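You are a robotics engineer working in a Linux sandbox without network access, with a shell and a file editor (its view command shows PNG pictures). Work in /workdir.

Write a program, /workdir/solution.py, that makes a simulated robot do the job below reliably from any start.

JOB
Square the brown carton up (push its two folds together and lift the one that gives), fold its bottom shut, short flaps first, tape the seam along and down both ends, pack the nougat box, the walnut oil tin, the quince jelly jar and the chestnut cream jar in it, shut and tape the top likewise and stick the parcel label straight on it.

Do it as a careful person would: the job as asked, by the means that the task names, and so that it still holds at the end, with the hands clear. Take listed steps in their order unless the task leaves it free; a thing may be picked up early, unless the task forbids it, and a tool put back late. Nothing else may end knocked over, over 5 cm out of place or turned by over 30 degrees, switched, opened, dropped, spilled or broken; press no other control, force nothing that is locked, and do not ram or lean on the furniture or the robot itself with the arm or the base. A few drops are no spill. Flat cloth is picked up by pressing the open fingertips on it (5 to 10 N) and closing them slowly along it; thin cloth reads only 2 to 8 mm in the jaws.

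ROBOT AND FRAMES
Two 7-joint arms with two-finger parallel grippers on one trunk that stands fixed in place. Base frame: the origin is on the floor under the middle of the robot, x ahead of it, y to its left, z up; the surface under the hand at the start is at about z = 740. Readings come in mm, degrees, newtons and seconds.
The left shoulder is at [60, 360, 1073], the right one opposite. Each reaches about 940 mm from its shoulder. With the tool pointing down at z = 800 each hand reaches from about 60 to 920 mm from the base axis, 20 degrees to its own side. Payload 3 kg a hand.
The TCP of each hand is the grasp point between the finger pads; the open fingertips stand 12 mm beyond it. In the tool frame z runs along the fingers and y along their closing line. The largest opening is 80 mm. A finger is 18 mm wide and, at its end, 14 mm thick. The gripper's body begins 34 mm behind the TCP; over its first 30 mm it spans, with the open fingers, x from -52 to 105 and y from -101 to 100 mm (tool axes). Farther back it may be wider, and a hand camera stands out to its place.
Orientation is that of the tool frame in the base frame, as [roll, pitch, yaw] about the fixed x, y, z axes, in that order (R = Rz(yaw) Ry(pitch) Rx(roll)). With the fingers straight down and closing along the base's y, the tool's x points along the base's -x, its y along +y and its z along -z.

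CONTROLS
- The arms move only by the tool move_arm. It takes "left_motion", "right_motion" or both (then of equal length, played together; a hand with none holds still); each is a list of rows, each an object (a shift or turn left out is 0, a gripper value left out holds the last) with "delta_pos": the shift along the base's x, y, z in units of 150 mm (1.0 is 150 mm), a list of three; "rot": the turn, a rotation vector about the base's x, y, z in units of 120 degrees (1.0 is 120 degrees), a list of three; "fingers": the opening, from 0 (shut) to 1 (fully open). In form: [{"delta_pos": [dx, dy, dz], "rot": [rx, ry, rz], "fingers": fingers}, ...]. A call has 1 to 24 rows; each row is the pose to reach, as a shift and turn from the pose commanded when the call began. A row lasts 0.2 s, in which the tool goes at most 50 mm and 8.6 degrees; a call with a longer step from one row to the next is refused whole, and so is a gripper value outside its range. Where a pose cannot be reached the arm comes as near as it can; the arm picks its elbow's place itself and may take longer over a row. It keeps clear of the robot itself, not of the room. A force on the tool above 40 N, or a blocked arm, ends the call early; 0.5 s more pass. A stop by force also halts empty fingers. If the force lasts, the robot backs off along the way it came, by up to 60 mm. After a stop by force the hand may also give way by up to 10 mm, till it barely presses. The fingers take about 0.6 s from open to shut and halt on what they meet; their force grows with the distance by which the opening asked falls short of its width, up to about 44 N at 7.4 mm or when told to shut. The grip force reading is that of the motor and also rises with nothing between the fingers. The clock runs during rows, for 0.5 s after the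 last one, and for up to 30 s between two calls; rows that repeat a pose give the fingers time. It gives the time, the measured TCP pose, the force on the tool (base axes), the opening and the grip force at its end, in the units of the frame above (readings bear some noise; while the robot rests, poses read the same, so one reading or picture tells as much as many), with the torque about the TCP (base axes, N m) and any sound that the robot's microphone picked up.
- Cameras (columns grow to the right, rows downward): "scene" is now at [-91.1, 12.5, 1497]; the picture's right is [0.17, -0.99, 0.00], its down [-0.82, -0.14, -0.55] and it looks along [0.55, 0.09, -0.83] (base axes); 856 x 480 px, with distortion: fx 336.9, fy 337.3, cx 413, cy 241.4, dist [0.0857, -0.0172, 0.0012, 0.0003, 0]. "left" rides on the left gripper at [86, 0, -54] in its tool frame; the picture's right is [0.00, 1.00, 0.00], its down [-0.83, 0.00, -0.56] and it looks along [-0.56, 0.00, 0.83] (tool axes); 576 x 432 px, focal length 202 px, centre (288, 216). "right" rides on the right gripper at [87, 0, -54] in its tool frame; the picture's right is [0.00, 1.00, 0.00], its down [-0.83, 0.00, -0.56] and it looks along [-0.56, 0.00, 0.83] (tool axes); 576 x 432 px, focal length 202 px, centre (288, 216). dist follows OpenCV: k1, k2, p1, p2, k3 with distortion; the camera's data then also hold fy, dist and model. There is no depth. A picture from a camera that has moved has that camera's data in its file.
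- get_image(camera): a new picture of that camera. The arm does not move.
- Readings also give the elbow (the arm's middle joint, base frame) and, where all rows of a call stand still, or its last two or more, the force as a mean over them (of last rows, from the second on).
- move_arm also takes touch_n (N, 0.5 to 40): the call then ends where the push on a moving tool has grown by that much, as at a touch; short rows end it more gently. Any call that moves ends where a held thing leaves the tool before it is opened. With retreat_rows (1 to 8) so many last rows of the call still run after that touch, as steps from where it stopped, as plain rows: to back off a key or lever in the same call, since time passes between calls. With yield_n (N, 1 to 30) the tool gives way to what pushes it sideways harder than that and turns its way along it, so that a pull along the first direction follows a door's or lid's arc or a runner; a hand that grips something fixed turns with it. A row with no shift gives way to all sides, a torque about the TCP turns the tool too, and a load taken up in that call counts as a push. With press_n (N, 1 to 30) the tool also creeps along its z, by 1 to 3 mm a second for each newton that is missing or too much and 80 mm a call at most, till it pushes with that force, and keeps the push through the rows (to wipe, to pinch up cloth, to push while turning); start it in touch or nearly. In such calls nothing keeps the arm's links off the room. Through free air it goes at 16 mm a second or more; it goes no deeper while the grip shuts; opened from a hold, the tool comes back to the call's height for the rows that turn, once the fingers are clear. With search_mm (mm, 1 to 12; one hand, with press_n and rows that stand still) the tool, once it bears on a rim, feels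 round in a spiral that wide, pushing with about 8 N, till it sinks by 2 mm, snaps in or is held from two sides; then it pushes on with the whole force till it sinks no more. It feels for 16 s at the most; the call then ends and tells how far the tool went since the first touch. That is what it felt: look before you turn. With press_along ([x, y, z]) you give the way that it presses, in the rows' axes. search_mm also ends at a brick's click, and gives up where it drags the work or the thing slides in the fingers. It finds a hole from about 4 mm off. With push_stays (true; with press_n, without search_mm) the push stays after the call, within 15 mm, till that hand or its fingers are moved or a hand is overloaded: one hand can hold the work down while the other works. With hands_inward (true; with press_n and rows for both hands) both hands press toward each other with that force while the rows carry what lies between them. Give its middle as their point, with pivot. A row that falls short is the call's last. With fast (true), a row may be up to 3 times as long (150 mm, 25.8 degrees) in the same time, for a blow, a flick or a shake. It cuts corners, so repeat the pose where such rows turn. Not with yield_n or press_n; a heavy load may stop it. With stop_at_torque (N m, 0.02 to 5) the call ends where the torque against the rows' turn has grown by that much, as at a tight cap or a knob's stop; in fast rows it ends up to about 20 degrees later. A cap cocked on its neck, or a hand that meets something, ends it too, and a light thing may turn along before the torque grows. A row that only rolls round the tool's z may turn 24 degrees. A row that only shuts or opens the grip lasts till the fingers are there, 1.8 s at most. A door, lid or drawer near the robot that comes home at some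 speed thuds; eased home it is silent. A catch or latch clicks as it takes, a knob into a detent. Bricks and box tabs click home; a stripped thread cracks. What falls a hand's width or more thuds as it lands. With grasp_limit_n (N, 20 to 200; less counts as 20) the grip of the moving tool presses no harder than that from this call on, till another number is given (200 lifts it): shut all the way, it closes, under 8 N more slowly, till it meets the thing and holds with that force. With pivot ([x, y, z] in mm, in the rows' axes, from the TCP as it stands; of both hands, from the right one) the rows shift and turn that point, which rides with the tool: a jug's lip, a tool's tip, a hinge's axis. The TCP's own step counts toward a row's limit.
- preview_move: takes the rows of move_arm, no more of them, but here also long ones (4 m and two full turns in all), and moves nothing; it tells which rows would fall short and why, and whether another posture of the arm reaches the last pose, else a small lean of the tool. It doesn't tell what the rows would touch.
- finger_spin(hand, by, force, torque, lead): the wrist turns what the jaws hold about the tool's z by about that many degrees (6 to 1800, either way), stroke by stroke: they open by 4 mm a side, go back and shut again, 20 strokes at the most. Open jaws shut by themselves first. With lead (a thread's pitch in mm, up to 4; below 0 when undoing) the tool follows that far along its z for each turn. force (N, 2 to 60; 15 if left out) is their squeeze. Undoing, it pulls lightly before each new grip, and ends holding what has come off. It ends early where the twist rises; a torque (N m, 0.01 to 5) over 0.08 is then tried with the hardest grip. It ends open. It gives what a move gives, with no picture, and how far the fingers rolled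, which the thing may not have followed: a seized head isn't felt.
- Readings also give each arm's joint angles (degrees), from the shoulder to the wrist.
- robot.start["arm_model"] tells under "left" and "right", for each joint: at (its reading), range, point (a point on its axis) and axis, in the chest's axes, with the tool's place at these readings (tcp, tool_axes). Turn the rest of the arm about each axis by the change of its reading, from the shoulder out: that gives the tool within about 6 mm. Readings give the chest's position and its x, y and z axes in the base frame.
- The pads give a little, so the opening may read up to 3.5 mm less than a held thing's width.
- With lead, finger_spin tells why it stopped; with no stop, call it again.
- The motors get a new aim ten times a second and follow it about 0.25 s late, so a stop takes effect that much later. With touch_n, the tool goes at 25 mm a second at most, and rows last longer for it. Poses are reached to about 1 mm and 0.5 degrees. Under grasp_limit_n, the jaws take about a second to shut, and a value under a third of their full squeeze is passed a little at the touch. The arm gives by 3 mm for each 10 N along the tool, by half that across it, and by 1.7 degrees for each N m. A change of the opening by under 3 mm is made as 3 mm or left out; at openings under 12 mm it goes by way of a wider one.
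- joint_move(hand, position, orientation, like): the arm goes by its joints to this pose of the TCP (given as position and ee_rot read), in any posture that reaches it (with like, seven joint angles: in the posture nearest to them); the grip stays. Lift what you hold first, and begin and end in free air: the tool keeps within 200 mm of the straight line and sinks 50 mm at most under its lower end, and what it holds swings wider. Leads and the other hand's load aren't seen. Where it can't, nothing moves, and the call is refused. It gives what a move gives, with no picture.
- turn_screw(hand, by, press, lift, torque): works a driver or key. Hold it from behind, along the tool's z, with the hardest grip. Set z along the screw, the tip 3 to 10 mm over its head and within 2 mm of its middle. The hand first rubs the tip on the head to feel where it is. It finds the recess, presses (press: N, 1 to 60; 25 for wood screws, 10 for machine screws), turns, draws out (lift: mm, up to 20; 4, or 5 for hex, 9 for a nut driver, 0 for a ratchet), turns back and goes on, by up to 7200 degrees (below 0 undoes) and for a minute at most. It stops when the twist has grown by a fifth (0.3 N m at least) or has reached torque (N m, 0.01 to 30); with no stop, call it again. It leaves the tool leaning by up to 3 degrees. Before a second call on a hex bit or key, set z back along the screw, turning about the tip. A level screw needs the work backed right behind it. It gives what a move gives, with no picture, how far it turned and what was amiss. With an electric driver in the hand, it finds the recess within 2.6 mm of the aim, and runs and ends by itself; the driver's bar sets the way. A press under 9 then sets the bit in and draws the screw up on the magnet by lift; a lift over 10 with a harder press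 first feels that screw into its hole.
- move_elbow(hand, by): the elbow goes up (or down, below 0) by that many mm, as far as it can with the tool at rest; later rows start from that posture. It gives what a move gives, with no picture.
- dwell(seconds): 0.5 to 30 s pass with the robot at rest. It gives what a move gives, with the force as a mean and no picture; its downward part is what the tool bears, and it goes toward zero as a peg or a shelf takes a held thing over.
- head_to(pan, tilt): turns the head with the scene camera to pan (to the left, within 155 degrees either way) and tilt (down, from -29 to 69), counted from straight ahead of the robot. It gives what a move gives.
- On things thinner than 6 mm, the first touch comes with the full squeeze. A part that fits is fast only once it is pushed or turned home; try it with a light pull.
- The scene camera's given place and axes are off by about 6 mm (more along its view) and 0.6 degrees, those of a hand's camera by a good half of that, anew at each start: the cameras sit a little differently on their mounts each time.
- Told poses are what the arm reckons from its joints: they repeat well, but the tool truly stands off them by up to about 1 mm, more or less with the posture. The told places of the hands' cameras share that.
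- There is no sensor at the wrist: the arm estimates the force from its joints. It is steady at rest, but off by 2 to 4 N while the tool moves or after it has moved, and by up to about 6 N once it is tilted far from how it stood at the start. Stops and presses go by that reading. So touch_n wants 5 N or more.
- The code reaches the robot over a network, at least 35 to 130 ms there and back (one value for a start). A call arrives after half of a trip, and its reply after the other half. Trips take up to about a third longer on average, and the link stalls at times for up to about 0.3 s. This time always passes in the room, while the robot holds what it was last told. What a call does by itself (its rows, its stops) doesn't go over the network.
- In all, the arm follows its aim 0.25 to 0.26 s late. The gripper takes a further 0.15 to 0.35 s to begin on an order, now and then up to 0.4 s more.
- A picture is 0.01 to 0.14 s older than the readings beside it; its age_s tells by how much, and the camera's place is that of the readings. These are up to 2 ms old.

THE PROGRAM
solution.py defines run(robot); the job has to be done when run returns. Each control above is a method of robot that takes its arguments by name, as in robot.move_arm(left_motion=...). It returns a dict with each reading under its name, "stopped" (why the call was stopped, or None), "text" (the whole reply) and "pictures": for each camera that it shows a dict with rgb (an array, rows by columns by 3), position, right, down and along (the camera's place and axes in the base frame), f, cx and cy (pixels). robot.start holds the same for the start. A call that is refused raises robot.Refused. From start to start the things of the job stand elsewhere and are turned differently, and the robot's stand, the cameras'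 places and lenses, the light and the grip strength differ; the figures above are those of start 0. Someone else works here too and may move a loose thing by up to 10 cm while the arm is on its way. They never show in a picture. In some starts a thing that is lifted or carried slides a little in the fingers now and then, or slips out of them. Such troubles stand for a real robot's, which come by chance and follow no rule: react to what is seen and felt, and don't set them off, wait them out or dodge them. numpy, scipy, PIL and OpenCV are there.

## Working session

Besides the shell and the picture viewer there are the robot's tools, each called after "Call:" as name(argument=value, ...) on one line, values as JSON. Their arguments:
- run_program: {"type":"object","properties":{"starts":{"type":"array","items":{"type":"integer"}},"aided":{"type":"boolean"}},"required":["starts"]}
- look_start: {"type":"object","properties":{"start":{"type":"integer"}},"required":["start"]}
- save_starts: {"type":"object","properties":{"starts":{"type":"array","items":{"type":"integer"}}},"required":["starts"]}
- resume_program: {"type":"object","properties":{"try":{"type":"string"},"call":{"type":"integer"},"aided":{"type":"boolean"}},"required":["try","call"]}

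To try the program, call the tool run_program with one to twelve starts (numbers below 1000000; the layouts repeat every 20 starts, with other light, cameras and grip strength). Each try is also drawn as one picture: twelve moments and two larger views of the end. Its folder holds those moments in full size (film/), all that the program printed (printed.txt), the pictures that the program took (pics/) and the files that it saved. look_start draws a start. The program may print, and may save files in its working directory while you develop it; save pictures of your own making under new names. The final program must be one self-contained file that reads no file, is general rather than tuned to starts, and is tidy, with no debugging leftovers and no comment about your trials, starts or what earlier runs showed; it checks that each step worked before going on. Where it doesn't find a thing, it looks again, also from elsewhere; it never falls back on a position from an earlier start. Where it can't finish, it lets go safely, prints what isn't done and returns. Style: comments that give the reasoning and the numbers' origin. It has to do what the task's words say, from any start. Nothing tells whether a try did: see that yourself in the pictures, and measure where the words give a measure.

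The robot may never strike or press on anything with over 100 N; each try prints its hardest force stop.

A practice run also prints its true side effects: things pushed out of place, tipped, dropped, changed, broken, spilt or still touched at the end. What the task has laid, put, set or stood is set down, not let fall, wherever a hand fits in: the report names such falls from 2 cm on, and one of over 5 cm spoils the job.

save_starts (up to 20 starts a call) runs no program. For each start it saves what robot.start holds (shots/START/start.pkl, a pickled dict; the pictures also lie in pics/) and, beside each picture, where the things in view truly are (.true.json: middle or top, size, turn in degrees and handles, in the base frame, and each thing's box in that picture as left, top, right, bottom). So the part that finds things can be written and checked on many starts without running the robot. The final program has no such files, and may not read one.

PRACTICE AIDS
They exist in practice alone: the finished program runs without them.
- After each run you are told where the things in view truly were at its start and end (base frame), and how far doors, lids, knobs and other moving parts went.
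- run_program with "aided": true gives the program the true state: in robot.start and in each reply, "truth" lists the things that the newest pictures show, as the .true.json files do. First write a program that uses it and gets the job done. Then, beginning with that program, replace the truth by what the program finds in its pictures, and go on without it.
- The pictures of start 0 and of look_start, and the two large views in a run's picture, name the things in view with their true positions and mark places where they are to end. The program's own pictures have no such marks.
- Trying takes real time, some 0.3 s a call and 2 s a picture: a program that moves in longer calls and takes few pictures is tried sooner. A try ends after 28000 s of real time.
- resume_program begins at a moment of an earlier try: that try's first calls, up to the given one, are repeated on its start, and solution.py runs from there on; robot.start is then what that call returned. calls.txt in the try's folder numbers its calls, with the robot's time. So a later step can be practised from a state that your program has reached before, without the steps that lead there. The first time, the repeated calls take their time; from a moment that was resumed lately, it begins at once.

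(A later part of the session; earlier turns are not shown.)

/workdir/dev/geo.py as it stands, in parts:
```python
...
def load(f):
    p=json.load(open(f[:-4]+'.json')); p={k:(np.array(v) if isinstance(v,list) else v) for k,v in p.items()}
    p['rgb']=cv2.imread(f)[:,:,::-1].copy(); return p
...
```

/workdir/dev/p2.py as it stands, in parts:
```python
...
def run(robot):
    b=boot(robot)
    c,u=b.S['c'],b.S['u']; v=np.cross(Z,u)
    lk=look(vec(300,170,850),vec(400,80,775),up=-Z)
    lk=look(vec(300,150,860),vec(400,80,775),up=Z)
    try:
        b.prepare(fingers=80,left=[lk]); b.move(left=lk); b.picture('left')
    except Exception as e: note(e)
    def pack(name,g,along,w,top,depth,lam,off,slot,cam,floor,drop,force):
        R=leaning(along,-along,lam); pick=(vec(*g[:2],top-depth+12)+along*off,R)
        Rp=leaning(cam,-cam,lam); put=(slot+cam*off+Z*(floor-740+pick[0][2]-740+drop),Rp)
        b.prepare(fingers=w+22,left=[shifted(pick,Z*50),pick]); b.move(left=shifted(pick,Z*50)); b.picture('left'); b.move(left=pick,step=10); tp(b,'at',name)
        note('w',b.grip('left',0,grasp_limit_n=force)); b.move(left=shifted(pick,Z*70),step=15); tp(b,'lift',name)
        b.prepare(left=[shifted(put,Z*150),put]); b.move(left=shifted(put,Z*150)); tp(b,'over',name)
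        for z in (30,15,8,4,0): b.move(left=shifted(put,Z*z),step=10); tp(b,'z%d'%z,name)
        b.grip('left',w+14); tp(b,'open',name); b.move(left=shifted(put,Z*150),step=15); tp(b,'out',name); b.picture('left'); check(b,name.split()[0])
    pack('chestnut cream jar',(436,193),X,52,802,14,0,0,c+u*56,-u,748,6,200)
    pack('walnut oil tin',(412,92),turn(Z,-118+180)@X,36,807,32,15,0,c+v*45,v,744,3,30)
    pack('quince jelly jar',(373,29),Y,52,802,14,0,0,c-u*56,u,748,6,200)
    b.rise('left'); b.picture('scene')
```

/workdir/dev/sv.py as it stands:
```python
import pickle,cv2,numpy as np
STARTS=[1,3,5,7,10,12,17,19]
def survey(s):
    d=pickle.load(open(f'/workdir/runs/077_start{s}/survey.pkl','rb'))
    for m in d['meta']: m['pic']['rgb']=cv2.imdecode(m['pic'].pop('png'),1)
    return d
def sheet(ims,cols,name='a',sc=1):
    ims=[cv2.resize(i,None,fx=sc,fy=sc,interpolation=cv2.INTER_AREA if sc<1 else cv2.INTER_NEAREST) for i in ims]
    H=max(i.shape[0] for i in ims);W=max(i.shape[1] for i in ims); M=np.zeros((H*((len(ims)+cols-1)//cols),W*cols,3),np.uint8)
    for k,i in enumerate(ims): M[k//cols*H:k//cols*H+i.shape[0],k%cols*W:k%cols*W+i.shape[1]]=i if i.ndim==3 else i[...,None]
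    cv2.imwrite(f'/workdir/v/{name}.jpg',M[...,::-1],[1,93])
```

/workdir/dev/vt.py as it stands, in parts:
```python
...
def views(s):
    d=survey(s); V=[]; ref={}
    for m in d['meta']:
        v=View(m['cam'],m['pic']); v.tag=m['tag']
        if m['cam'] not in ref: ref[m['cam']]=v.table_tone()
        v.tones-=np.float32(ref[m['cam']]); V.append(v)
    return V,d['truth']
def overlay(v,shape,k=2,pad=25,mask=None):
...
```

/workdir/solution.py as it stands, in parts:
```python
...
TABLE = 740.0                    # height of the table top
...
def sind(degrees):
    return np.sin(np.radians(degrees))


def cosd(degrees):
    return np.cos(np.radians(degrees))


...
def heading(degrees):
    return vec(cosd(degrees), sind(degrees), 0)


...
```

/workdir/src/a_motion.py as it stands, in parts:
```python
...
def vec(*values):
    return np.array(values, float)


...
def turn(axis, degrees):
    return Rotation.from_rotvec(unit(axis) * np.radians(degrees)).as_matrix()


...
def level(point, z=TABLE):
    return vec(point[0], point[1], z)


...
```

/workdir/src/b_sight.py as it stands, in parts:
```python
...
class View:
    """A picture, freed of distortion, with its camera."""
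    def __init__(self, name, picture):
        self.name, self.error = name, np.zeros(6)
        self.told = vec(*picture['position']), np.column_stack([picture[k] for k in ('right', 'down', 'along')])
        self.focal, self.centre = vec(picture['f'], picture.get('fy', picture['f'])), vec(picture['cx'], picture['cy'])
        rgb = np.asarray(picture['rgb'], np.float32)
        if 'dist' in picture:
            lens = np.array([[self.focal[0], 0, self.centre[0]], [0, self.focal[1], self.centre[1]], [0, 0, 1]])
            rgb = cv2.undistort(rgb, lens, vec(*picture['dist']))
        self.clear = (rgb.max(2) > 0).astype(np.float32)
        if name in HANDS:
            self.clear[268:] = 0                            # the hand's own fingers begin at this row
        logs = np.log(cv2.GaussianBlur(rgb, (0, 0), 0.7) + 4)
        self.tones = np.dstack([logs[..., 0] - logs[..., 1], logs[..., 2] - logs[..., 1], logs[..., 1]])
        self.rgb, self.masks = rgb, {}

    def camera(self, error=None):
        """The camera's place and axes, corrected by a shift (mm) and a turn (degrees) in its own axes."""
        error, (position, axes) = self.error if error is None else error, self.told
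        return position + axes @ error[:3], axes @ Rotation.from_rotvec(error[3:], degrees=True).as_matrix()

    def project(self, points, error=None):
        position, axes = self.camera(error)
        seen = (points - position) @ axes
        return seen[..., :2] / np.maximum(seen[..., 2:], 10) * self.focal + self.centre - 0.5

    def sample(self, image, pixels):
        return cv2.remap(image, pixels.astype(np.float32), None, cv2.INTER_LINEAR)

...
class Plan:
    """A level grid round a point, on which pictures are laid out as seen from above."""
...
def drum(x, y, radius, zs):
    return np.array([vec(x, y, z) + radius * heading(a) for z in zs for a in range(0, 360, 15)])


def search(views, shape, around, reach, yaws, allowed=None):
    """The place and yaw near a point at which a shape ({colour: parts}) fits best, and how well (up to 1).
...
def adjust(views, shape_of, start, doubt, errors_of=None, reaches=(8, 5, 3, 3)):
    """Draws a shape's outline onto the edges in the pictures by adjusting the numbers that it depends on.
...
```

View /workdir/v/a.jpg

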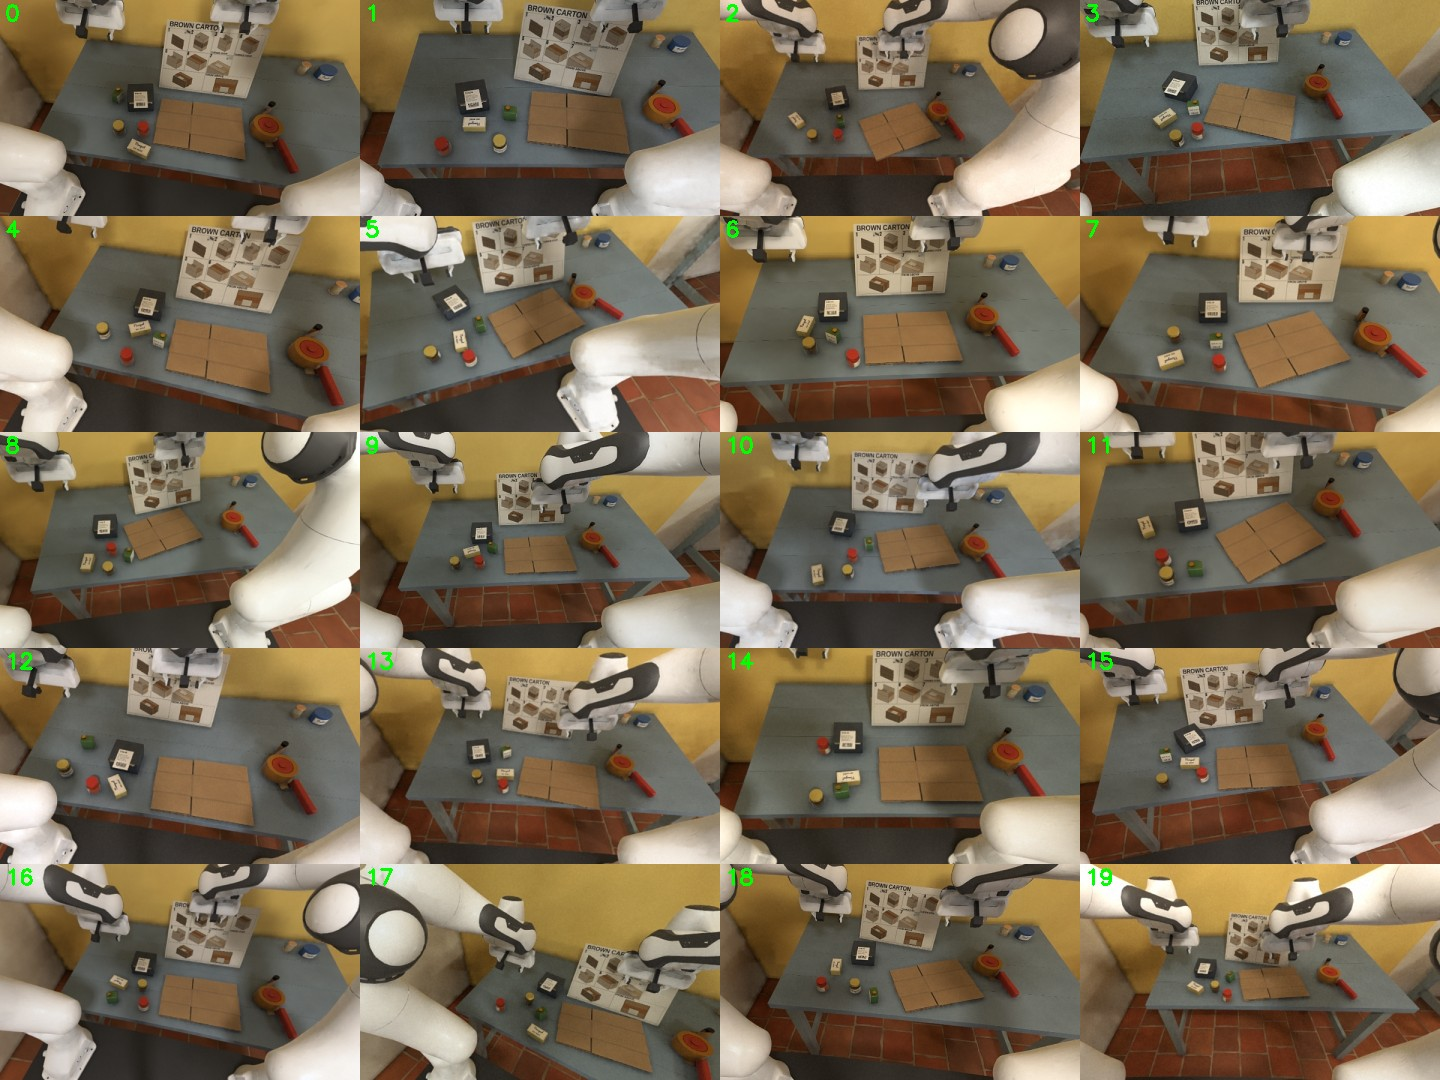

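```bash
cd /workdir/dev && for f in f5 f8 s1; do echo "#### $f"; cat $f.py; done; cd ..; tail -12 runs/077_start5/log.txt; tail -8 runs/077_start19/log.txt; python3 - <<'E'
import pickle,numpy as np
st=pickle.load(open('shots/5/start.pkl','rb'))
print(st['arm_model']['left']['range'], st['arm_model']['left']['point'])
E
tail -5 runs/077_start5/calls.txt | cut -c1-300; ls runs/077_start5
```

```text
#### f5
def run(robot):
    b=boot(robot)
    c=vec(514,-247.5,866); u=turn(Z,-91)@X; v=np.cross(Z,u)
    def edge(H,n,a,k): return H+n*(-76*sind(a)+3.5*cosd(a))+Z*(76*cosd(a)+3.5*sind(a)-k)
    def play(hand,way,tag):
        b.move(**{hand:way[0]}); b.move(**{hand:way[1]},step=3); tr(b,'touch')
        for i in range(2,len(way),6):
            b.move(**{hand:way[i:i+6]},step=4); tr(b,tag+'%d'%(5*(i+4)))
    K=lambda a:np.interp(a,[0,15,30],[1.5,1.5,0])
    out=unit(-u-v); RL=leaning(out,out,30)
    way=[place(edge(c-u*75-v*75+Z*51,-v,a,k)-v*np.interp(a,[30,90],[0,22]),RL,(-9,0,12)) for a,k in [(0,-15)]+[(a,K(a)) for a in range(0,91,5)]]
    far=shifted(way[0],-u*200+Z*40)
    b.prepare(fingers=0,left=[far]+way); b.move(left=far); play('left',way,'f'); b.picture('scene'); check(b,'front')
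    b.rise('right'); tr(b,'R off')
    b.move(left=way[:6:-1],step=8); b.move(left=[way[0],far]); tr(b,'L off'); b.picture('scene')
    check(b,'three')
#### f8
def run(robot):
    b=boot(robot)
    c=vec(515,-247,866); u=turn(Z,-91)@X; v=np.cross(Z,u)
    g=vec(575,-715,769); G=turn(Z,10)
    pick=(g+G@GRIP,G@TG)
    b.prepare(fingers=60,right=[pick]); b.move(right=shifted(pick,Z*40)); b.move(right=pick,step=10); b.picture('right')
    note(b.grip('right',0)); b.move(right=shifted(pick,Z*30),step=8); gl(b,'lift'); b.move(right=at_height(pick,1000),step=20); gl(b,'risen'); b.rise('right')
    P=lambda s,z,psi:gunpose(c+Z*(54.5+z)-u*s,-u,psi)
    way=[P(-170,80,0),P(-150,-55,0),P(-126,-55,0),P(-126,12,0),P(0,12,30),P(126,12,60),P(126,-55,62),P(126,-55,45),P(150,0,45),P(150,120,30)]
    b.prepare(left=[(vec(450,300,CLEAR),leaning(-X))])
    b.prepare(right=way); gl(b,'over'); b.move(right=way[0])
    RL=leaning(u,-u,30); hold=place(c-u*70+Z*54.5,RL,tip(RL))
    b.prepare(fingers=60,left=[shifted(hold,-u*150+Z*80),hold]); b.move(left=shifted(hold,Z*70)); b.move(left=shifted(hold,Z*3),step=8); tr(b,'hold')
    b.move(left=shifted(hold,-Z*1),step=2); tr(b,'hold')
    b.move(right=way[1],step=20); gl(b,'beside'); b.S.update(c=c,u=u); check(b,'ready')
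    p,R=b.pose('right'); G=R@TG.T; g=truth(b.reply)['red tape gun']; w0,w1=[(G.T@(vec(*x)-p)+GRIP)[2] for x in(g['centre'],g['handles'][0])]; off=w0+(w0-w1)*141.5/93; note('off',off)
    P=lambda s,z,psi:gunpose(c+Z*(54.5+z)-u*s+v*off,-u,psi)
    b.move(left=shifted(b.aim['left'],-Z*4),step=2); tr(b,'hold')
    b.move(right=P(-135,-55,0)); b.picture('right')
    b.move(right=P(-118,-55,0),step=2,touch_n=5); gl(b,'touch')
    s=-(b.aim['right'][0]-P(0,-55,0)[0])@u; note('s',s)
    b.move(right=P(s+2,-55,0)); gl(b,'press')
    for z in (-35,-15,0):
        b.move(right=P(s+2,z,0),step=4); gl(b,'z%d'%z); note('      ',b.reply['text'].split('\n')[0][:150])
    b.picture('right')
    r=-(s+2)-113.5
    b.move(right=[P(-113.5-r*cosd(a),r*sind(a),0) for a in (30,60,90)],step=3); gl(b,'corner')
    for x in (-100,-80,-60):
        b.move(right=P(x,10,0),step=4); gl(b,'x%d'%x)
    check(b,'ontop'); b.picture('right'); b.picture('scene'); b.picture('left')
#### s1
def run(robot):
    b=boot(robot); meta=[]
    def shot(cam,tag):
        p=b.picture(cam); T=truth(b.seen); KNOWN.update(T)
        meta.append(dict(tag=tag,cam=cam,pose=None if cam=='scene' else b.pose(cam),pic={**{k:v for k,v in p.items() if k!='rgb'},'png':cv2.imencode('.png',p['rgb'])[1]}))
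    def view(hand,target,d,back,z,lean,tag):
        pose=(level(target,z)+d*back,leaning(d,d,lean))
        try: b.prepare(**{hand:[pose]}); b.move(**{hand:pose}); shot(hand,tag)
        except Trouble as e: note(tag,e)
    try:
        b.park('left','right'); robot.head_to(pan=-12,tilt=52); shot('scene','scene'); shot('left','park'); shot('right','park')
        f=KNOWN['brown carton']; u=heading(f['yaw']); v=np.cross(Z,u); m=vec(*f['centre'])+u*75
        for hand,s in (('left',1),('right',-1)):
            for k,(d,back,z,lean) in enumerate(((-v,60,1000,0),(-u*s,90,1010,10),(u*s,80,1020,-12))): view(hand,m,d,back,z,lean,'flat%d'%k)
            if hand=='left':
                for n in ('nougat box','walnut oil tin','quince jelly jar','parcel label'):
                    if n in KNOWN: view(hand,vec(*KNOWN[n]['centre']),-X if n!='walnut oil tin' else Y,-40,930,0,n)
            else:
                view(hand,vec(*KNOWN['red tape gun']['centre']),-X,20,1000,0,'gun')
            b.park(hand)
    except Exception: note(traceback.format_exc()[-600:])
    pickle.dump(dict(meta=meta,truth=KNOWN),open('survey.pkl','wb'))
    b.park(hand)
    ~~~~~~^^^^^^
  File "solution.py", line 380, in park
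    self.rise(*hands)
    ~~~~~~~~~^^^^^^^^
  File "solution.py", line 296, in rise
    self.move(**{hand: [shifted(low, Z * min(60, CLEAR - low[0][2])), high]})
    ~~~~~~~~~^^^^^^^^^^^^^^^^^^^^^^^^^^^^^^^^^^^^^^^^^^^^^^^^^^^^^^^^^^^^^^^^
  File "solution.py", line 263, in move
    raise Trouble(stop)
<run_path>.Trouble: left hand out of reach, approached as far as the arm can: row 1 (row 1: the arm is stretched; short by 18.0 mm and 0.0 degrees)

    ~~~~~~~~~^^^^^^^^
  File "solution.py", line 296, in rise
    self.move(**{hand: [shifted(low, Z * min(60, CLEAR - low[0][2])), high]})
    ~~~~~~~~~^^^^^^^^^^^^^^^^^^^^^^^^^^^^^^^^^^^^^^^^^^^^^^^^^^^^^^^^^^^^^^^^
  File "solution.py", line 263, in move
    raise Trouble(stop)
<run_path>.Trouble: left hand out of reach, approached as far as the arm can: row 1 (row 1: the arm is stretched; short by 19.0 mm and 0.0 degrees)

[[-164.0, 164.0], [-99.0, 99.0], [-164.0, 164.0], [6.0, 174.0], [-164.0, 164.0], [-33.0, 179.0], [-209.0, 119.0]] [[60.0, 360.0, 0.0], [60.0, 360.0, 0.0], [-8.0, 401.9, 305.7], [51.7, 348.8, 326.3], [340.0, 104.1, 220.2], [340.0, 104.1, 220.2], [407.7, 47.8, 113.2]]
20 28.7 s move_arm
21 29.5 s move_arm
22 30.3 s move_arm
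23 31.0 s move_arm
24 31.8 s move_arm
calls.txt
film
film.png
log.txt
pics
printed.txt
solution.py
survey.pkl
```

```bash
cd /workdir && cat > /tmp/t2.py <<'E'
exec(open('/workdir/dev/vt.py').read())
ims=[]
def rect(v,c,z,reach,cell):
    P=Plan(level(c,z),reach,cell); return v.sample(np.uint8(np.clip(255*(v.rgb/255)**.7,0,255)),v.project(P.points))
for s in (1,3,7):
    V,T=views(s); g=T['red tape gun']; v=[v for v in V if v.tag=='gun'][0]; G=turn(Z,g['yaw'])
    us,vs=np.meshgrid(np.arange(-170,171,.7),np.arange(90,-91,-.7)); 
    for z in (793,):
        pts=level(g['centre'],z)+np.stack([us,vs,0*us],-1)@G.T
        im=v.sample(np.uint8(np.clip(255*(v.rgb/255)**.7,0,255)),v.project(pts))
        for k in range(-150,151,50): cv2.line(im,(int((k+170)/.7),0),(int((k+170)/.7),8),(255,255,0))
        for k in (-50,0,50): cv2.line(im,(0,int((90-k)/.7)),(8,int((90-k)/.7)),(255,255,0))
        ims.append(im)
    print(g['yaw'],G.T@(v.camera()[0]-g['centre']))
    v=V[0]; p=v.project(vec(*g['centre'])).astype(int); ims.append(cv2.resize(np.uint8(np.clip(255*(v.rgb/255)**.7,0,255))[p[1]-64:p[1]+64,max(p[0]-120,0):p[0]+120],None,fx=2,fy=2,interpolation=cv2.INTER_CUBIC))
sheet(ims,2)
E
python3 /tmp/t2.py; ls runs/072_start6/pics
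```

```text
13.0 [-103.8   24.1  284.4]
2.0 [-106.     3.8  284.2]
32.0 [-90.7  56.2 284.2]
571_scene.json
571_scene.png
583_scene.json
583_scene.png
597_scene.json
597_scene.png
638_scene.json
638_scene.png
647_right.json
647_right.png
653_left.json
653_left.png
656_left.json
656_left.png
661_left.json
661_left.png
662_scene.json
662_scene.png
```

View /workdir/v/a.jpg

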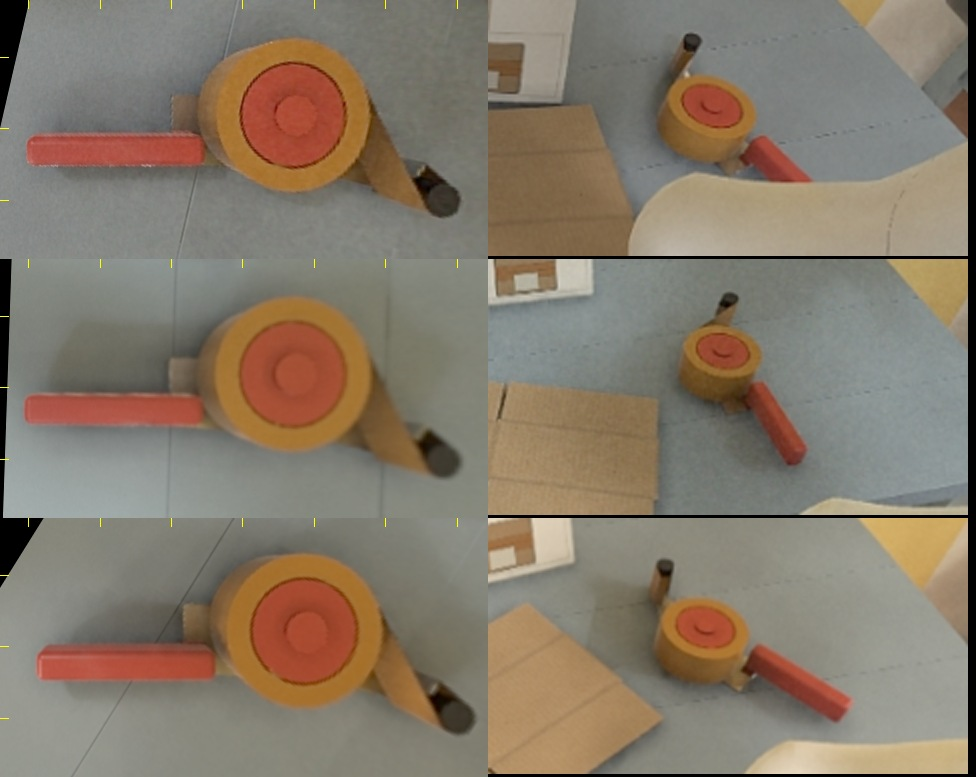

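```bash
cd /workdir && cat > src/c_things.py <<'E'

# ------------------------------------------------------------------------------------------------------ things
# Sizes are in mm, as measured on the things themselves. Heights count from the table.

CARD, FLAP = 3.5, 75.5           # the card's thickness and a flap's length
HALF_LONG, HALF_SHORT = 110, 75  # half the carton's inside
SIDES = ('front', 'right', 'back', 'left')                  # the walls as the robot sees them; front and back are long


class Carton:
    """The carton as last seen: u runs along its seam to the right, v across it away from the robot.

    It lies on a long wall, its upper flaps towards the robot, or stands on its lower flaps, open or shut. skew is
    the angle between its walls (2 when flat); flaps are the upper flaps' angles, from 0 (upright) inward.
    """

    def __init__(self, foot, yaw, lying, shut_below=False, skew=90, flaps=(0, 0, 0, 0)):
        self.foot, self.yaw, self.lying, self.shut_below = level(foot), yaw, lying, shut_below
        self.skew, self.flaps = skew, vec(*flaps)
        self.u, self.v = heading(yaw), heading(yaw + 90)
        self.axes = np.column_stack([self.u, Z, -self.v] if lying else [self.u, self.v, Z])
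        self.middle = self.foot + Z * (CARD + HALF_SHORT * sind(skew) if lying else 52.3 if shut_below else 126)
        self.top = self.middle + Z * (51 + CARD)            # the middle of the seam, once shut

    def but(self, **changes):
        names = ('foot', 'yaw', 'lying', 'shut_below', 'skew', 'flaps')
        return Carton(**{**{name: getattr(self, name) for name in names}, **changes})

    def wall(self, side):
        """The middle of a wall's inner face, the way along it, its outward normal, half its length and height."""
        k, across = SIDES.index(side), self.axes @ heading(self.skew)
        sign = 1 if k < 2 else -1
        if k % 2:
            return (self.middle + sign * HALF_LONG * self.u, across, sign * np.cross(across, self.axes[:, 2]),
                    HALF_SHORT, 47)                         # a short flap shuts under the long ones
        return self.middle - sign * HALF_SHORT * across, self.u, -sign * self.axes[:, 1], HALF_LONG, 51

    def on_flap(self, side, angle, length=FLAP):
        """A point on the middle line of an upper flap's outer face, so far from its hinge."""
        middle, _, out, _, height = self.wall(side)
        return middle + self.axes[:, 2] * (height + length * cosd(angle) + CARD * sind(angle)) + out * (
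            CARD * cosd(angle) - length * sind(angle))

    def parts(self):
        parts, up = [], self.axes[:, 2]
        for side, upper in zip(SIDES, self.flaps):
            middle, along, out, half, height = self.wall(side)
            parts.append(middle + box((-half, half), (0, CARD), (-height, height)) @ np.array([along, out, up]))
            for end, angle in ((up, upper), (-up, 90 * self.shut_below)):
                axes = np.array([along, out * cosd(angle) + end * sind(angle), end * cosd(angle) - out * sind(angle)])
                parts.append(middle + end * height + box((CARD - half, half - CARD), (0, CARD), (0, FLAP)) @ axes)
        return parts


E
cat > /tmp/t1.py <<'E'
exec(open('/workdir/dev/vt.py').read()); exec(open('/workdir/src/c_things.py').read())
cams=['scene','left','right']; E={}
for s in STARTS:
    V,T=views(s); t=T['brown carton']; t0=time.time(); tc=vec(*t['centre'])+heading(t['yaw'])*75
    c,yaw,sc=search(V[:1],{'card':[p-Z*TABLE for p in Carton(vec(0,0),0,True,skew=2).parts()]},vec(500,-200,740),(300,300),range(-130,-49,4)); t1=time.time()
    W=[V[0]]+[v for v in V if v.tag.startswith('flat') or v.tag=='park']
    n,f=adjust(W,lambda n:{'card':Carton(n,n[2],True,skew=2).parts()},[*c[:2],yaw]+[0]*18,[20,20,5]+[6,6,9,.6,.6,.6]+[3.5,3.5,3.5,.35,.35,.35]*2,lambda n,v:n[3+6*cams.index(v.name):][:6],(14,10,6,4,3,3))
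    print(s,len(W),'coarse',c[:2]-tc[:2],yaw-t['yaw'],round(sc,2),'fine',n[:2]-tc[:2],round(n[2]-t['yaw'],1),round(f,2),'%.1f %.1fs'%(t1-t0,time.time()-t1),n[3:9],n[9:15],n[15:21])
    E[s]={c:n[3+6*k:][:6] for k,c in enumerate(cams)}
pickle.dump(E,open('/tmp/E.pkl','wb'))
E
python3 /tmp/t1.py; grep -l "short" runs/04*/solution.py | head -3; grep -h -A3 "top \|rest " runs/03[0-6]*/log.txt | cut -c1-110 | head -30
```

```text
1 9 coarse [-8.6  1.3] 0.0 0.9 fine [1.  0.2] 0.1 0.95 0.1 0.8s [ 0.2 -1.2 -1.4  0.3 -0.2 -0.2] [ 2.9  2.4  5.6 -0.2  0.4  0.1] [-0.9 -0.7 -0.  -0.4  0.1 -0.1]
3 9 coarse [ 12.9 -10. ] 1.0 0.87 fine [1.2 1.9] -0.5 0.89 0.0 0.8s [-2.6  4.3 12.2 -0.3 -0.4 -0.1] [-0.7  0.1  0.8  0.  -0.4  0.2] [ 0.9  2.6  4.9  0.   0.  -0.1]
5 6 coarse [-9.6  9.4] 0.0 0.85 fine [ 0.5 -1.8] -0.2 0.96 0.0 0.6s [ 7.1 -2.4  3.2  0.4  0.1  0.3] [ 0.8  4.8  4.8 -0.2 -0.2  0.1] [ 3.4 -2.1  3.9  0.1  0.2 -0.1]
7 9 coarse [-3.9  2.4] -2.0 0.93 fine [ 0.2 -0.7] -0.4 0.91 0.0 0.8s [ 5.6  2.9  6.6  0.4 -0.2 -0.2] [ 1.1  0.3 -7.2  0.5 -0.4  0.2] [-1.7 -2.2  0.2  0.2 -0.4 -0.1]Traceback (most recent call last):
  File "/tmp/t1.py", line 4, in <module>
    V,T=views(s); t=T['brown carton']; t0=time.time(); tc=vec(*t['centre'])+heading(t['yaw'])*75
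                    ~^^^^^^^^^^^^^^^^
KeyError: 'brown carton'
```

```bash
cd /workdir && sed -i 's/^for s in STARTS:/for s in (1,3,5,7,12,17,19):/' /tmp/t1.py && python3 /tmp/t1.py | tail -3 | cut -c1-90; cat > /tmp/t3.py <<'E'
exec(open('/workdir/dev/vt.py').read()); exec(open('/workdir/src/c_things.py').read())
E=pickle.load(open('/tmp/E.pkl','rb'))
M={'red tape gun':(lambda d:{'red':[box((d[0],d[1]),(d[2],d[3]),(d[4],d[5])),drum(d[6],d[7],d[8],(53,54))]},[-152,-22,-27,-5,15,43,37,10,36],('gun','park','flat0')),
'quince jelly jar':(lambda d:{'red lid':[drum(0,0,d[0],(d[1],62))]},[23,50],None),
'chestnut cream jar':(lambda d:{'yellow':[drum(0,0,d[0],(d[1],62))]},[23,50],None),
'walnut oil tin':(lambda d:{'green':[box((-d[0],d[0]),(-d[1],d[1]),(d[3],d[2]))]},[26,18,58,0],None),
'nougat box':(lambda d:{'paper':[box((-d[0],d[0]),(-d[1],d[1]),(d[3],d[2]))]},[42.5,22.5,34,32],None),
'parcel label':(lambda d:{'paper':[box((-d[0],d[0]),(-d[1],d[1]),(74.5,75))]},[30,45],None),
'leaflet':(lambda d:{'paper':[np.array([(x,y,z) for x in(-d[0],d[0]) for y,z in((d[1],3),(d[2],265))])]},[210,-96,96],('scene','flat0','park'))}
ims=[]
for name,(f,d0,tags) in M.items():
  print(name)
  for s in (1,3,7,12,17):
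    V,T=views(s)
    if name not in T: continue
    t=T[name]
    for v in V: v.error=E[s][v.name]
    W=[v for v in V if v.tag in tags] if tags else [v for v in V if v.name=='left' and not v.tag.startswith('flat')]
    if not W: continue
    sh=lambda n:{c:put(p,n,n[2]) for c,p in f(n[3:]).items()}
    fixed=name in('red tape gun','leaflet')
    n,fo=adjust(W,sh,[*t['centre'][:2],t['yaw']]+d0,([.01,.01,.3] if fixed else [5,5,5])+[8 if fixed else 3]*len(d0),None,(10,6,4,3,3))
    print('  ',s,n[:2]-t['centre'][:2],round(n[2]-t['yaw'],1),round(fo,2),n[3:])
    if s in(3,7) and not fixed:
        w=max(W,key=lambda v:(v.tag==name)+(v.tag=='quince jelly jar')*.5*('jar' in name)); ims+=[overlay(w,sh(n),2,14),overlay(w,sh(n),2,14,list(sh(n))[0])]
sheet([i[:200,:240] for i in ims],4)
E
python3 /tmp/t3.py
```

```text
12 9 coarse [10.3  7. ] 1.0 0.95 fine [ 2.6 -1. ] 0.4 0.87 0.0 0.8s [6.  8.3 3.5 0.1 0.1 0
17 9 coarse [-26.7  -7.9] -1.0 0.9 fine [3.8 2.7] 0.4 0.9 0.0 0.8s [-1.1 -3.5 12.4  0.9 -1
19 4 coarse [ 6.5 -5.3] -1.0 0.84 fine [-2.3 -0.3] 0.1 0.95 0.0 0.3s [ 2.6  1.9 13.9 -0.  
red tape gun
   1 [ 0. -0.] -0.1 0.96 [-152.2  -22.2  -28.9   -9.1   11.8   40.    36.4   10.4   37.2]
   3 [0. 0.] -0.2 0.91 [-149.   -22.1  -26.5   -5.9   11.2   38.8   37.3   10.7   35.5]
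   7 [ 0. -0.] 0.1 0.83 [-150.4  -22.7  -28.4   -7.9   12.7   40.    35.8   11.4   35.4]
   12 [ 0. -0.] -0.1 0.88 [-150.6  -21.   -30.1  -11.7   10.7   40.1   37.6    7.4   35.6]
quince jelly jar
   1 [1.3 0.7] 0.0 0.67 [22.9 47.8]
   3 [0.8 2.4] 1.0 0.53 [22.5 48.9]
   7 [-0.7  0.2] 1.8 0.5 [23.  49.5]
   12 [ 1.5 -2.3] 0.6 0.81 [22.6 36.6]
   17 [1.  1.4] 0.2 0.54 [23.6 46.3]
chestnut cream jar
   1 [ 1.1 -0.3] -0.0 0.42 [21.1 48. ]
   3 [1.6 1.2] -0.5 0.72 [21.7 51.9]
   7 [ 0.1 -1.3] 0.3 0.92 [21.3 47.6]
   12 [ 1.2 -2.3] -0.5 0.65 [22.8 55.2]
   17 [ 0.3 -0.5] -1.0 0.76 [22.1 48. ]
walnut oil tin
   1 [ 1.7 -0.2] -0.2 0.77 [24.3 16.1 55.4  0.7]
   3 [1.5 3.6] 0.6 0.42 [24.7 16.8 54.9  0.8]
   7 [-0.  -1.6] 0.8 0.49 [24.5 16.5 55.6  0.5]
   12 [-2. -5.] -0.1 0.7 [22.6 16.4 60.7  4.5]
   17 [1.9 0.7] -1.9 0.64 [24.6 15.  55.6  0.5]
nougat box
   1 [0.3 0.7] -0.2 0.9 [42.8 24.1 35.1 33.3]
   3 [1.9 2.9] -0.5 0.89 [42.4 22.5 30.5 31.1]
   7 [-0.  -0.3] -0.6 1.0 [42.6 22.8 33.5 33.2]
   12 [ 0.9 -2.4] 0.4 0.91 [42.4 22.4 33.3 34.7]
   17 [1.6 1.8] 0.7 0.98 [42.5 22.7 33.2 30.8]
parcel label
   1 [1.9 0.2] 0.1 0.95 [30.4 45.4]
   3 [0.9 1.6] 0.0 0.81 [31.7 44.7]
   7 [-0.  -2.6] 0.0 0.7 [29.8 44.5]
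   12 [ 1.8 -2.6] -0.1 0.99 [30.2 45.2]
   17 [2.4 0.4] 0.1 0.5 [29.1 45.3]
leaflet
   1 [0. 0.] -0.3 0.92 [211.7 -96.3  59.3]
   3 [-0.  0.] 0.3 0.79 [211.7 -95.1  53.4]
   7 [-0. -0.] -0.1 0.8 [210.  -96.3  58.4]
   12 [-0. -0.] -0.2 0.83 [212.9 -93.8  59.7]
   17 [-0.  0.] 0.3 0.93 [211.6 -92.8  60.2]
```

View /workdir/v/a.jpg

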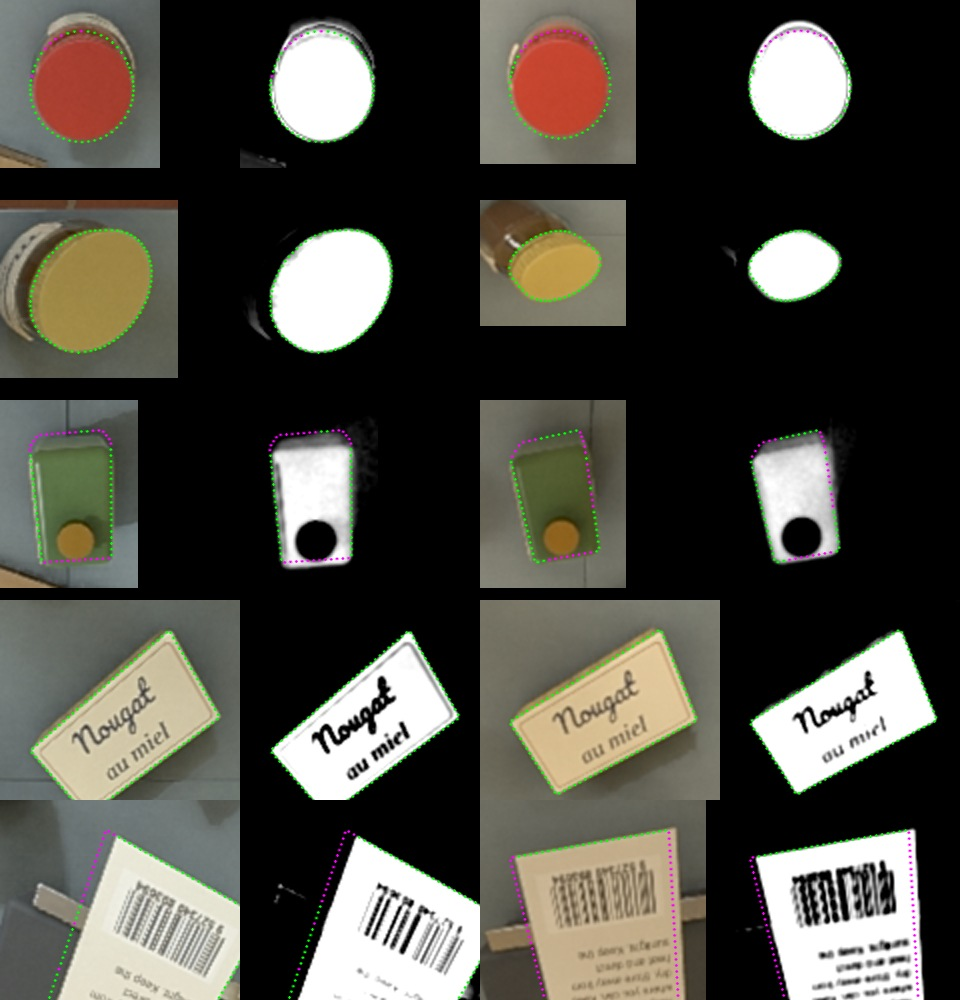

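```bash
cd /workdir && cat > /tmp/t4.py <<'E'
exec(open('/workdir/dev/vt.py').read()); exec(open('/workdir/src/c_things.py').read())
E=pickle.load(open('/tmp/E.pkl','rb')); cams=['scene','left','right']
LAB=[box((-30,30),(-45,45),(74.7,75))]; NOU=[box((-42.5,42.5),(-22.5,22.5),(32,34))]
for s in (1,3,7,12,17):
    V,T=views(s); t=T['brown carton']; tc=vec(*t['centre'])+heading(t['yaw'])*75
    tr=lambda n:[*T[n]['centre'][:2],T[n]['yaw']]
    n0=vec(*tc[:2],t['yaw'],*tr('parcel label'),*tr('nougat box'))
    sh=lambda n:{'card':Carton(n,n[2],True,skew=2).parts(),'paper':put(LAB,n[3:],n[5])+put(NOU,n[6:],n[8])}
    eo=lambda n,v:n[9+6*cams.index(v.name):][:6]
    n,f=adjust(V,sh,[*n0]+[0]*18,[10,10,5]*3+[6,6,9,.6,.6,.6]+[3.5,3.5,3.5,.35,.35,.35]*2,eo,(14,10,6,4,3,3))
    print(s,n[:9]-n0,round(f,2),'left',n[15:21],'before',E[s]['left'])
    o=''
    for v in V:
        v.error=eo(n,v)
        if v.name=='scene': continue
        # per view: how far the hand would have to be shifted to fit
        m,f=adjust([v],lambda m:{c:[p@turn(Z,m[3]).T+m[:3]+(np.eye(3)-turn(Z,m[3]))@v.told[0] for p in ps] for c,ps in sh(n).items()},[0]*4,[3,3,3,.3],None,(4,3))
        o+=' %s%s'%(v.name[0]+v.tag[-1],m[:3])
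    print('    ',o)
E
python3 /tmp/t4.py; python3 - <<'E'
exec(open('/workdir/dev/vt.py').read())
ims=[]
for s in (1,3,7,12):
    V,T=views(s); v=[v for v in V if v.tag=='flat0'][0]; ims.append(np.uint8(np.clip(255*(v.rgb/255)**.6,0,255))[250:400,130:450])
sheet(ims,2,sc=1.6)
E
```

```text
1 [ 1.   0.1 -0.   1.1  0.5  0.   1.   0.9 -0.4] 0.94 left [ 3.5  1.3  5.4 -0.4  0.3  0.1] before [ 2.9  2.4  5.6 -0.2  0.4  0.1]
      lk[-0.3  2.4  1.5] rk[-0.3 -1.8  1.5] l0[ 0.4 -0.2 -1. ] l1[-0.1  0.4  0.1] l2[0.3 0.4 0.7] lx[-0.2 -0.1  0. ] ln[-0.2 -1.1 -0.8] lr[-1.2  0.4  0.8] ll[ 0.1  0.1 -0.1] r0[ 0.2  0.7 -0.5] r1[-0.3 -0.1  0.8] r2[-0.5 -0.5 -0.7] rn[ 0.1 -1.1  0.6]
3 [ 1.1  2.1 -0.5  1.5  2.5 -0.   1.6  1.9 -0.4] 0.85 left [-1.9  0.6 -0.5  0.  -0.2  0.2] before [-0.7  0.1  0.8  0.  -0.4  0.2]
      lk[ 0.1 -1.3 -0.7] rk[-1.3 -3.3  2.2] l0[ 0.6 -0.1  0.3] l1[-0.3  0.6  0.5] l2[-0.1  0.   1. ] lx[ 0.1  0.4 -1.9] ln[-0.6 -2.  -1.1] lr[ 2.5  1.9 -3. ] ll[ 0.5  0.7 -1.9] r0[ 1.1 -0.6 -0.5] r1[-0.5 -0.2  0.5] r2[-0.1 -0.4  0.2] rn[ 2.5 -2.7  1.1]
7 [ 0.2 -0.5 -0.2 -1.1 -1.1  0.4 -0.8 -0.8 -0.5] 0.91 left [ 0.  -1.4 -8.1  0.2 -0.2  0.1] before [ 1.1  0.3 -7.2  0.5 -0.4  0.2]
      lk[0.3 1.  1. ] rk[-1.2  0.3 -1.4] l0[-1.7  0.3  1.2] l1[-1.  -0.4  0.9] l2[-1.4 -1.2  3.2] lx[-0.3 -0.1  0.1] ln[-0.1 -0.3  0. ] lr[ 0.   0.1 -0.2] ll[ 0.2  0.1 -0.1] r0[ 0.3  1.4 -0.8] r1[ 0.1 -0.1  0.2] r2[ 0.6  0.7 -1.1] rn[ 0.3 -0.7 -1.4]
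12 [ 2.2 -1.4  0.4  0.7 -2.1 -0.1  0.7 -2.3  0.2] 0.9 left [ 3.1  2.2 -1.8  0.2  0.  -0.1] before [ 1.8  4.4 -2.6  0.5  0.2  0. ]
      lk[-1.7  0.9  1.9] rk[ 0.2 -2.6  1.1] l0[-0.5  1.1  0.2] l1[-1.9 -0.1  0.5] l2[-0.7  0.3  2. ] lx[-0.2 -0.4 -0.4] ln[-1.4 -1.   1. ] lr[-0.5 -0.5 -0. ] ll[ 0.2  0.1 -0.6] r0[ 0.4  1.1 -0.4] r1[ 0.8 -0.   1.3] r2[1.5 1.2 0.7] rn[ 1.5 -1.4  1.5]
17 [3.8 2.9 0.4 1.6 0.8 0.2 1.5 1.4 1. ] 0.85 left [-0.4 -2.4 -5.6  0.1 -0.  -0.1] before [ 0.5 -2.4 -4.1  0.1 -0.2 -0.1]
      lk[-0.4  1.3  1.2] rk[-1.9 -1.4  2. ] l0[ 0.2  0.9 -0. ] l1[-0.5  0.8  0.3] l2[1.  0.1 3. ] lx[ 0.2  0.6 -1.4] ln[-1.  -0.2 -0.7] lr[ 0.5  0.1 -0.3] ll[-0.   0.6  2.2] r0[ 0.3 -0.3 -0.7] r1[-0.5 -0.7  1.6] r2[-0.1 -2.1 -0.6]
```

View /workdir/v/a.jpg

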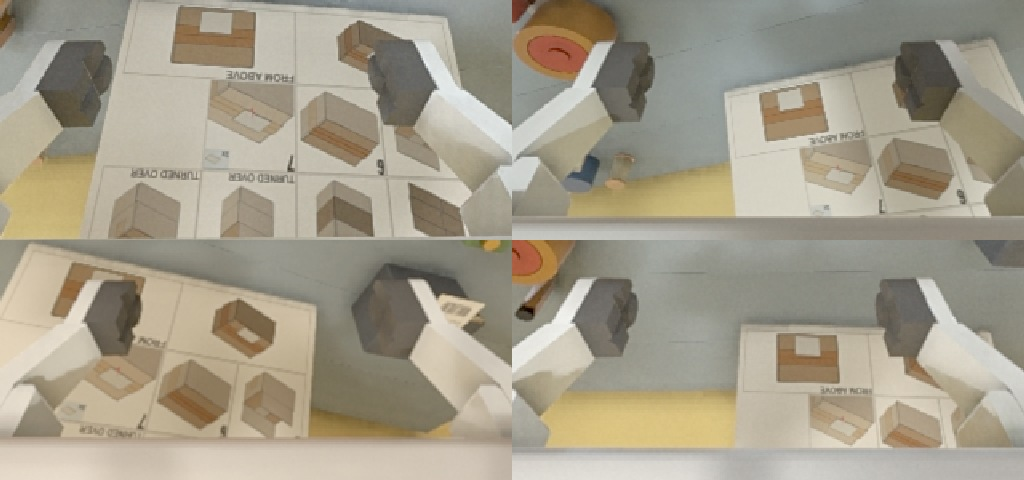

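```bash
cd /workdir && cat > /tmp/t5.py <<'E'
exec(open('/workdir/dev/vt.py').read()); exec(open('/workdir/src/c_things.py').read())
cams=['scene','left','right']
def project(self, points, error=None):
    e=self.error if error is None else error
    position, axes = self.camera(e[:6])
    seen = (points - position) @ axes
    p=seen[..., :2] / np.maximum(seen[..., 2:], 10)
    return p*(1+e[6]/100+e[7]/100*(p*p).sum(-1,keepdims=True)) * self.focal + self.centre - 0.5
View.project=project
LAB=[box((-30,30),(-45,45),(74.7,75))]; NOU=[box((-42.5,42.5),(-22.5,22.5),(32,34))]
for s in (1,3,7,12,17):
    V,T=views(s); t=T['brown carton']; tc=vec(*t['centre'])+heading(t['yaw'])*75
    tr=lambda n:[*T[n]['centre'][:2],T[n]['yaw']]
    n0=vec(*tc[:2],t['yaw'],*tr('parcel label'),*tr('nougat box'))
    sh=lambda n:{'card':Carton(n,n[2],True,skew=2).parts(),'paper':put(LAB,n[3:],n[5])+put(NOU,n[6:],n[8])}
    eo=lambda n,v:n[9+8*cams.index(v.name):][:8]
    n,f=adjust(V,sh,[*n0]+[0]*24,[10,10,5]*3+[6,6,9,.6,.6,.6,1,1]+[3.5,3.5,3.5,.35,.35,.35,1,1]*2,eo,(14,10,6,4,3,3))
    print(s,n[:9]-n0,round(f,2),'scene',n[9:17],'left',n[17:25],'right',n[25:])
    o=''
    for v in V:
        v.error=eo(n,v)
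        if v.name=='scene': continue
        m,f=adjust([v],lambda m:{c:[p@turn(Z,m[3]).T+m[:3]+(np.eye(3)-turn(Z,m[3]))@v.told[0] for p in ps] for c,ps in sh(n).items()},[0]*4,[3,3,3,.3],None,(4,3))
        o+=' %s%s'%(v.name[0]+v.tag[-1],m[:3])
    print('    ',o)
d=survey(3); m=d['meta'][4]; print({k:v for k,v in m['pic'].items() if k!='rgb'}); p,R=m['pose']; print(R.T@(vec(*m['pic']['position'])-p), np.round(R.T@vec(*m['pic']['along']),4).tolist())
for m in d['meta'][1:]:
    p,R=m['pose']; print(m['tag'],np.round(R.T@(vec(*m['pic']['position'])-p),2).tolist(),np.round(R.T@vec(*m['pic']['along']),4).tolist(),m['pic'].get('age_s'))
E
python3 /tmp/t5.py
```

```text
Traceback (most recent call last):
  File "/tmp/t5.py", line 12, in <module>
    V,T=views(s); t=T['brown carton']; tc=vec(*t['centre'])+heading(t['yaw'])*75
        ~~~~~^^^
  File "<string>", line 10, in views
  File "b_sight", line 54, in table_tone
  File "/tmp/t5.py", line 8, in project
    return p*(1+e[6]/100+e[7]/100*(p*p).sum(-1,keepdims=True)) * self.focal + self.centre - 0.5
                ~^^^
IndexError: index 6 is out of bounds for axis 0 with size 6
```

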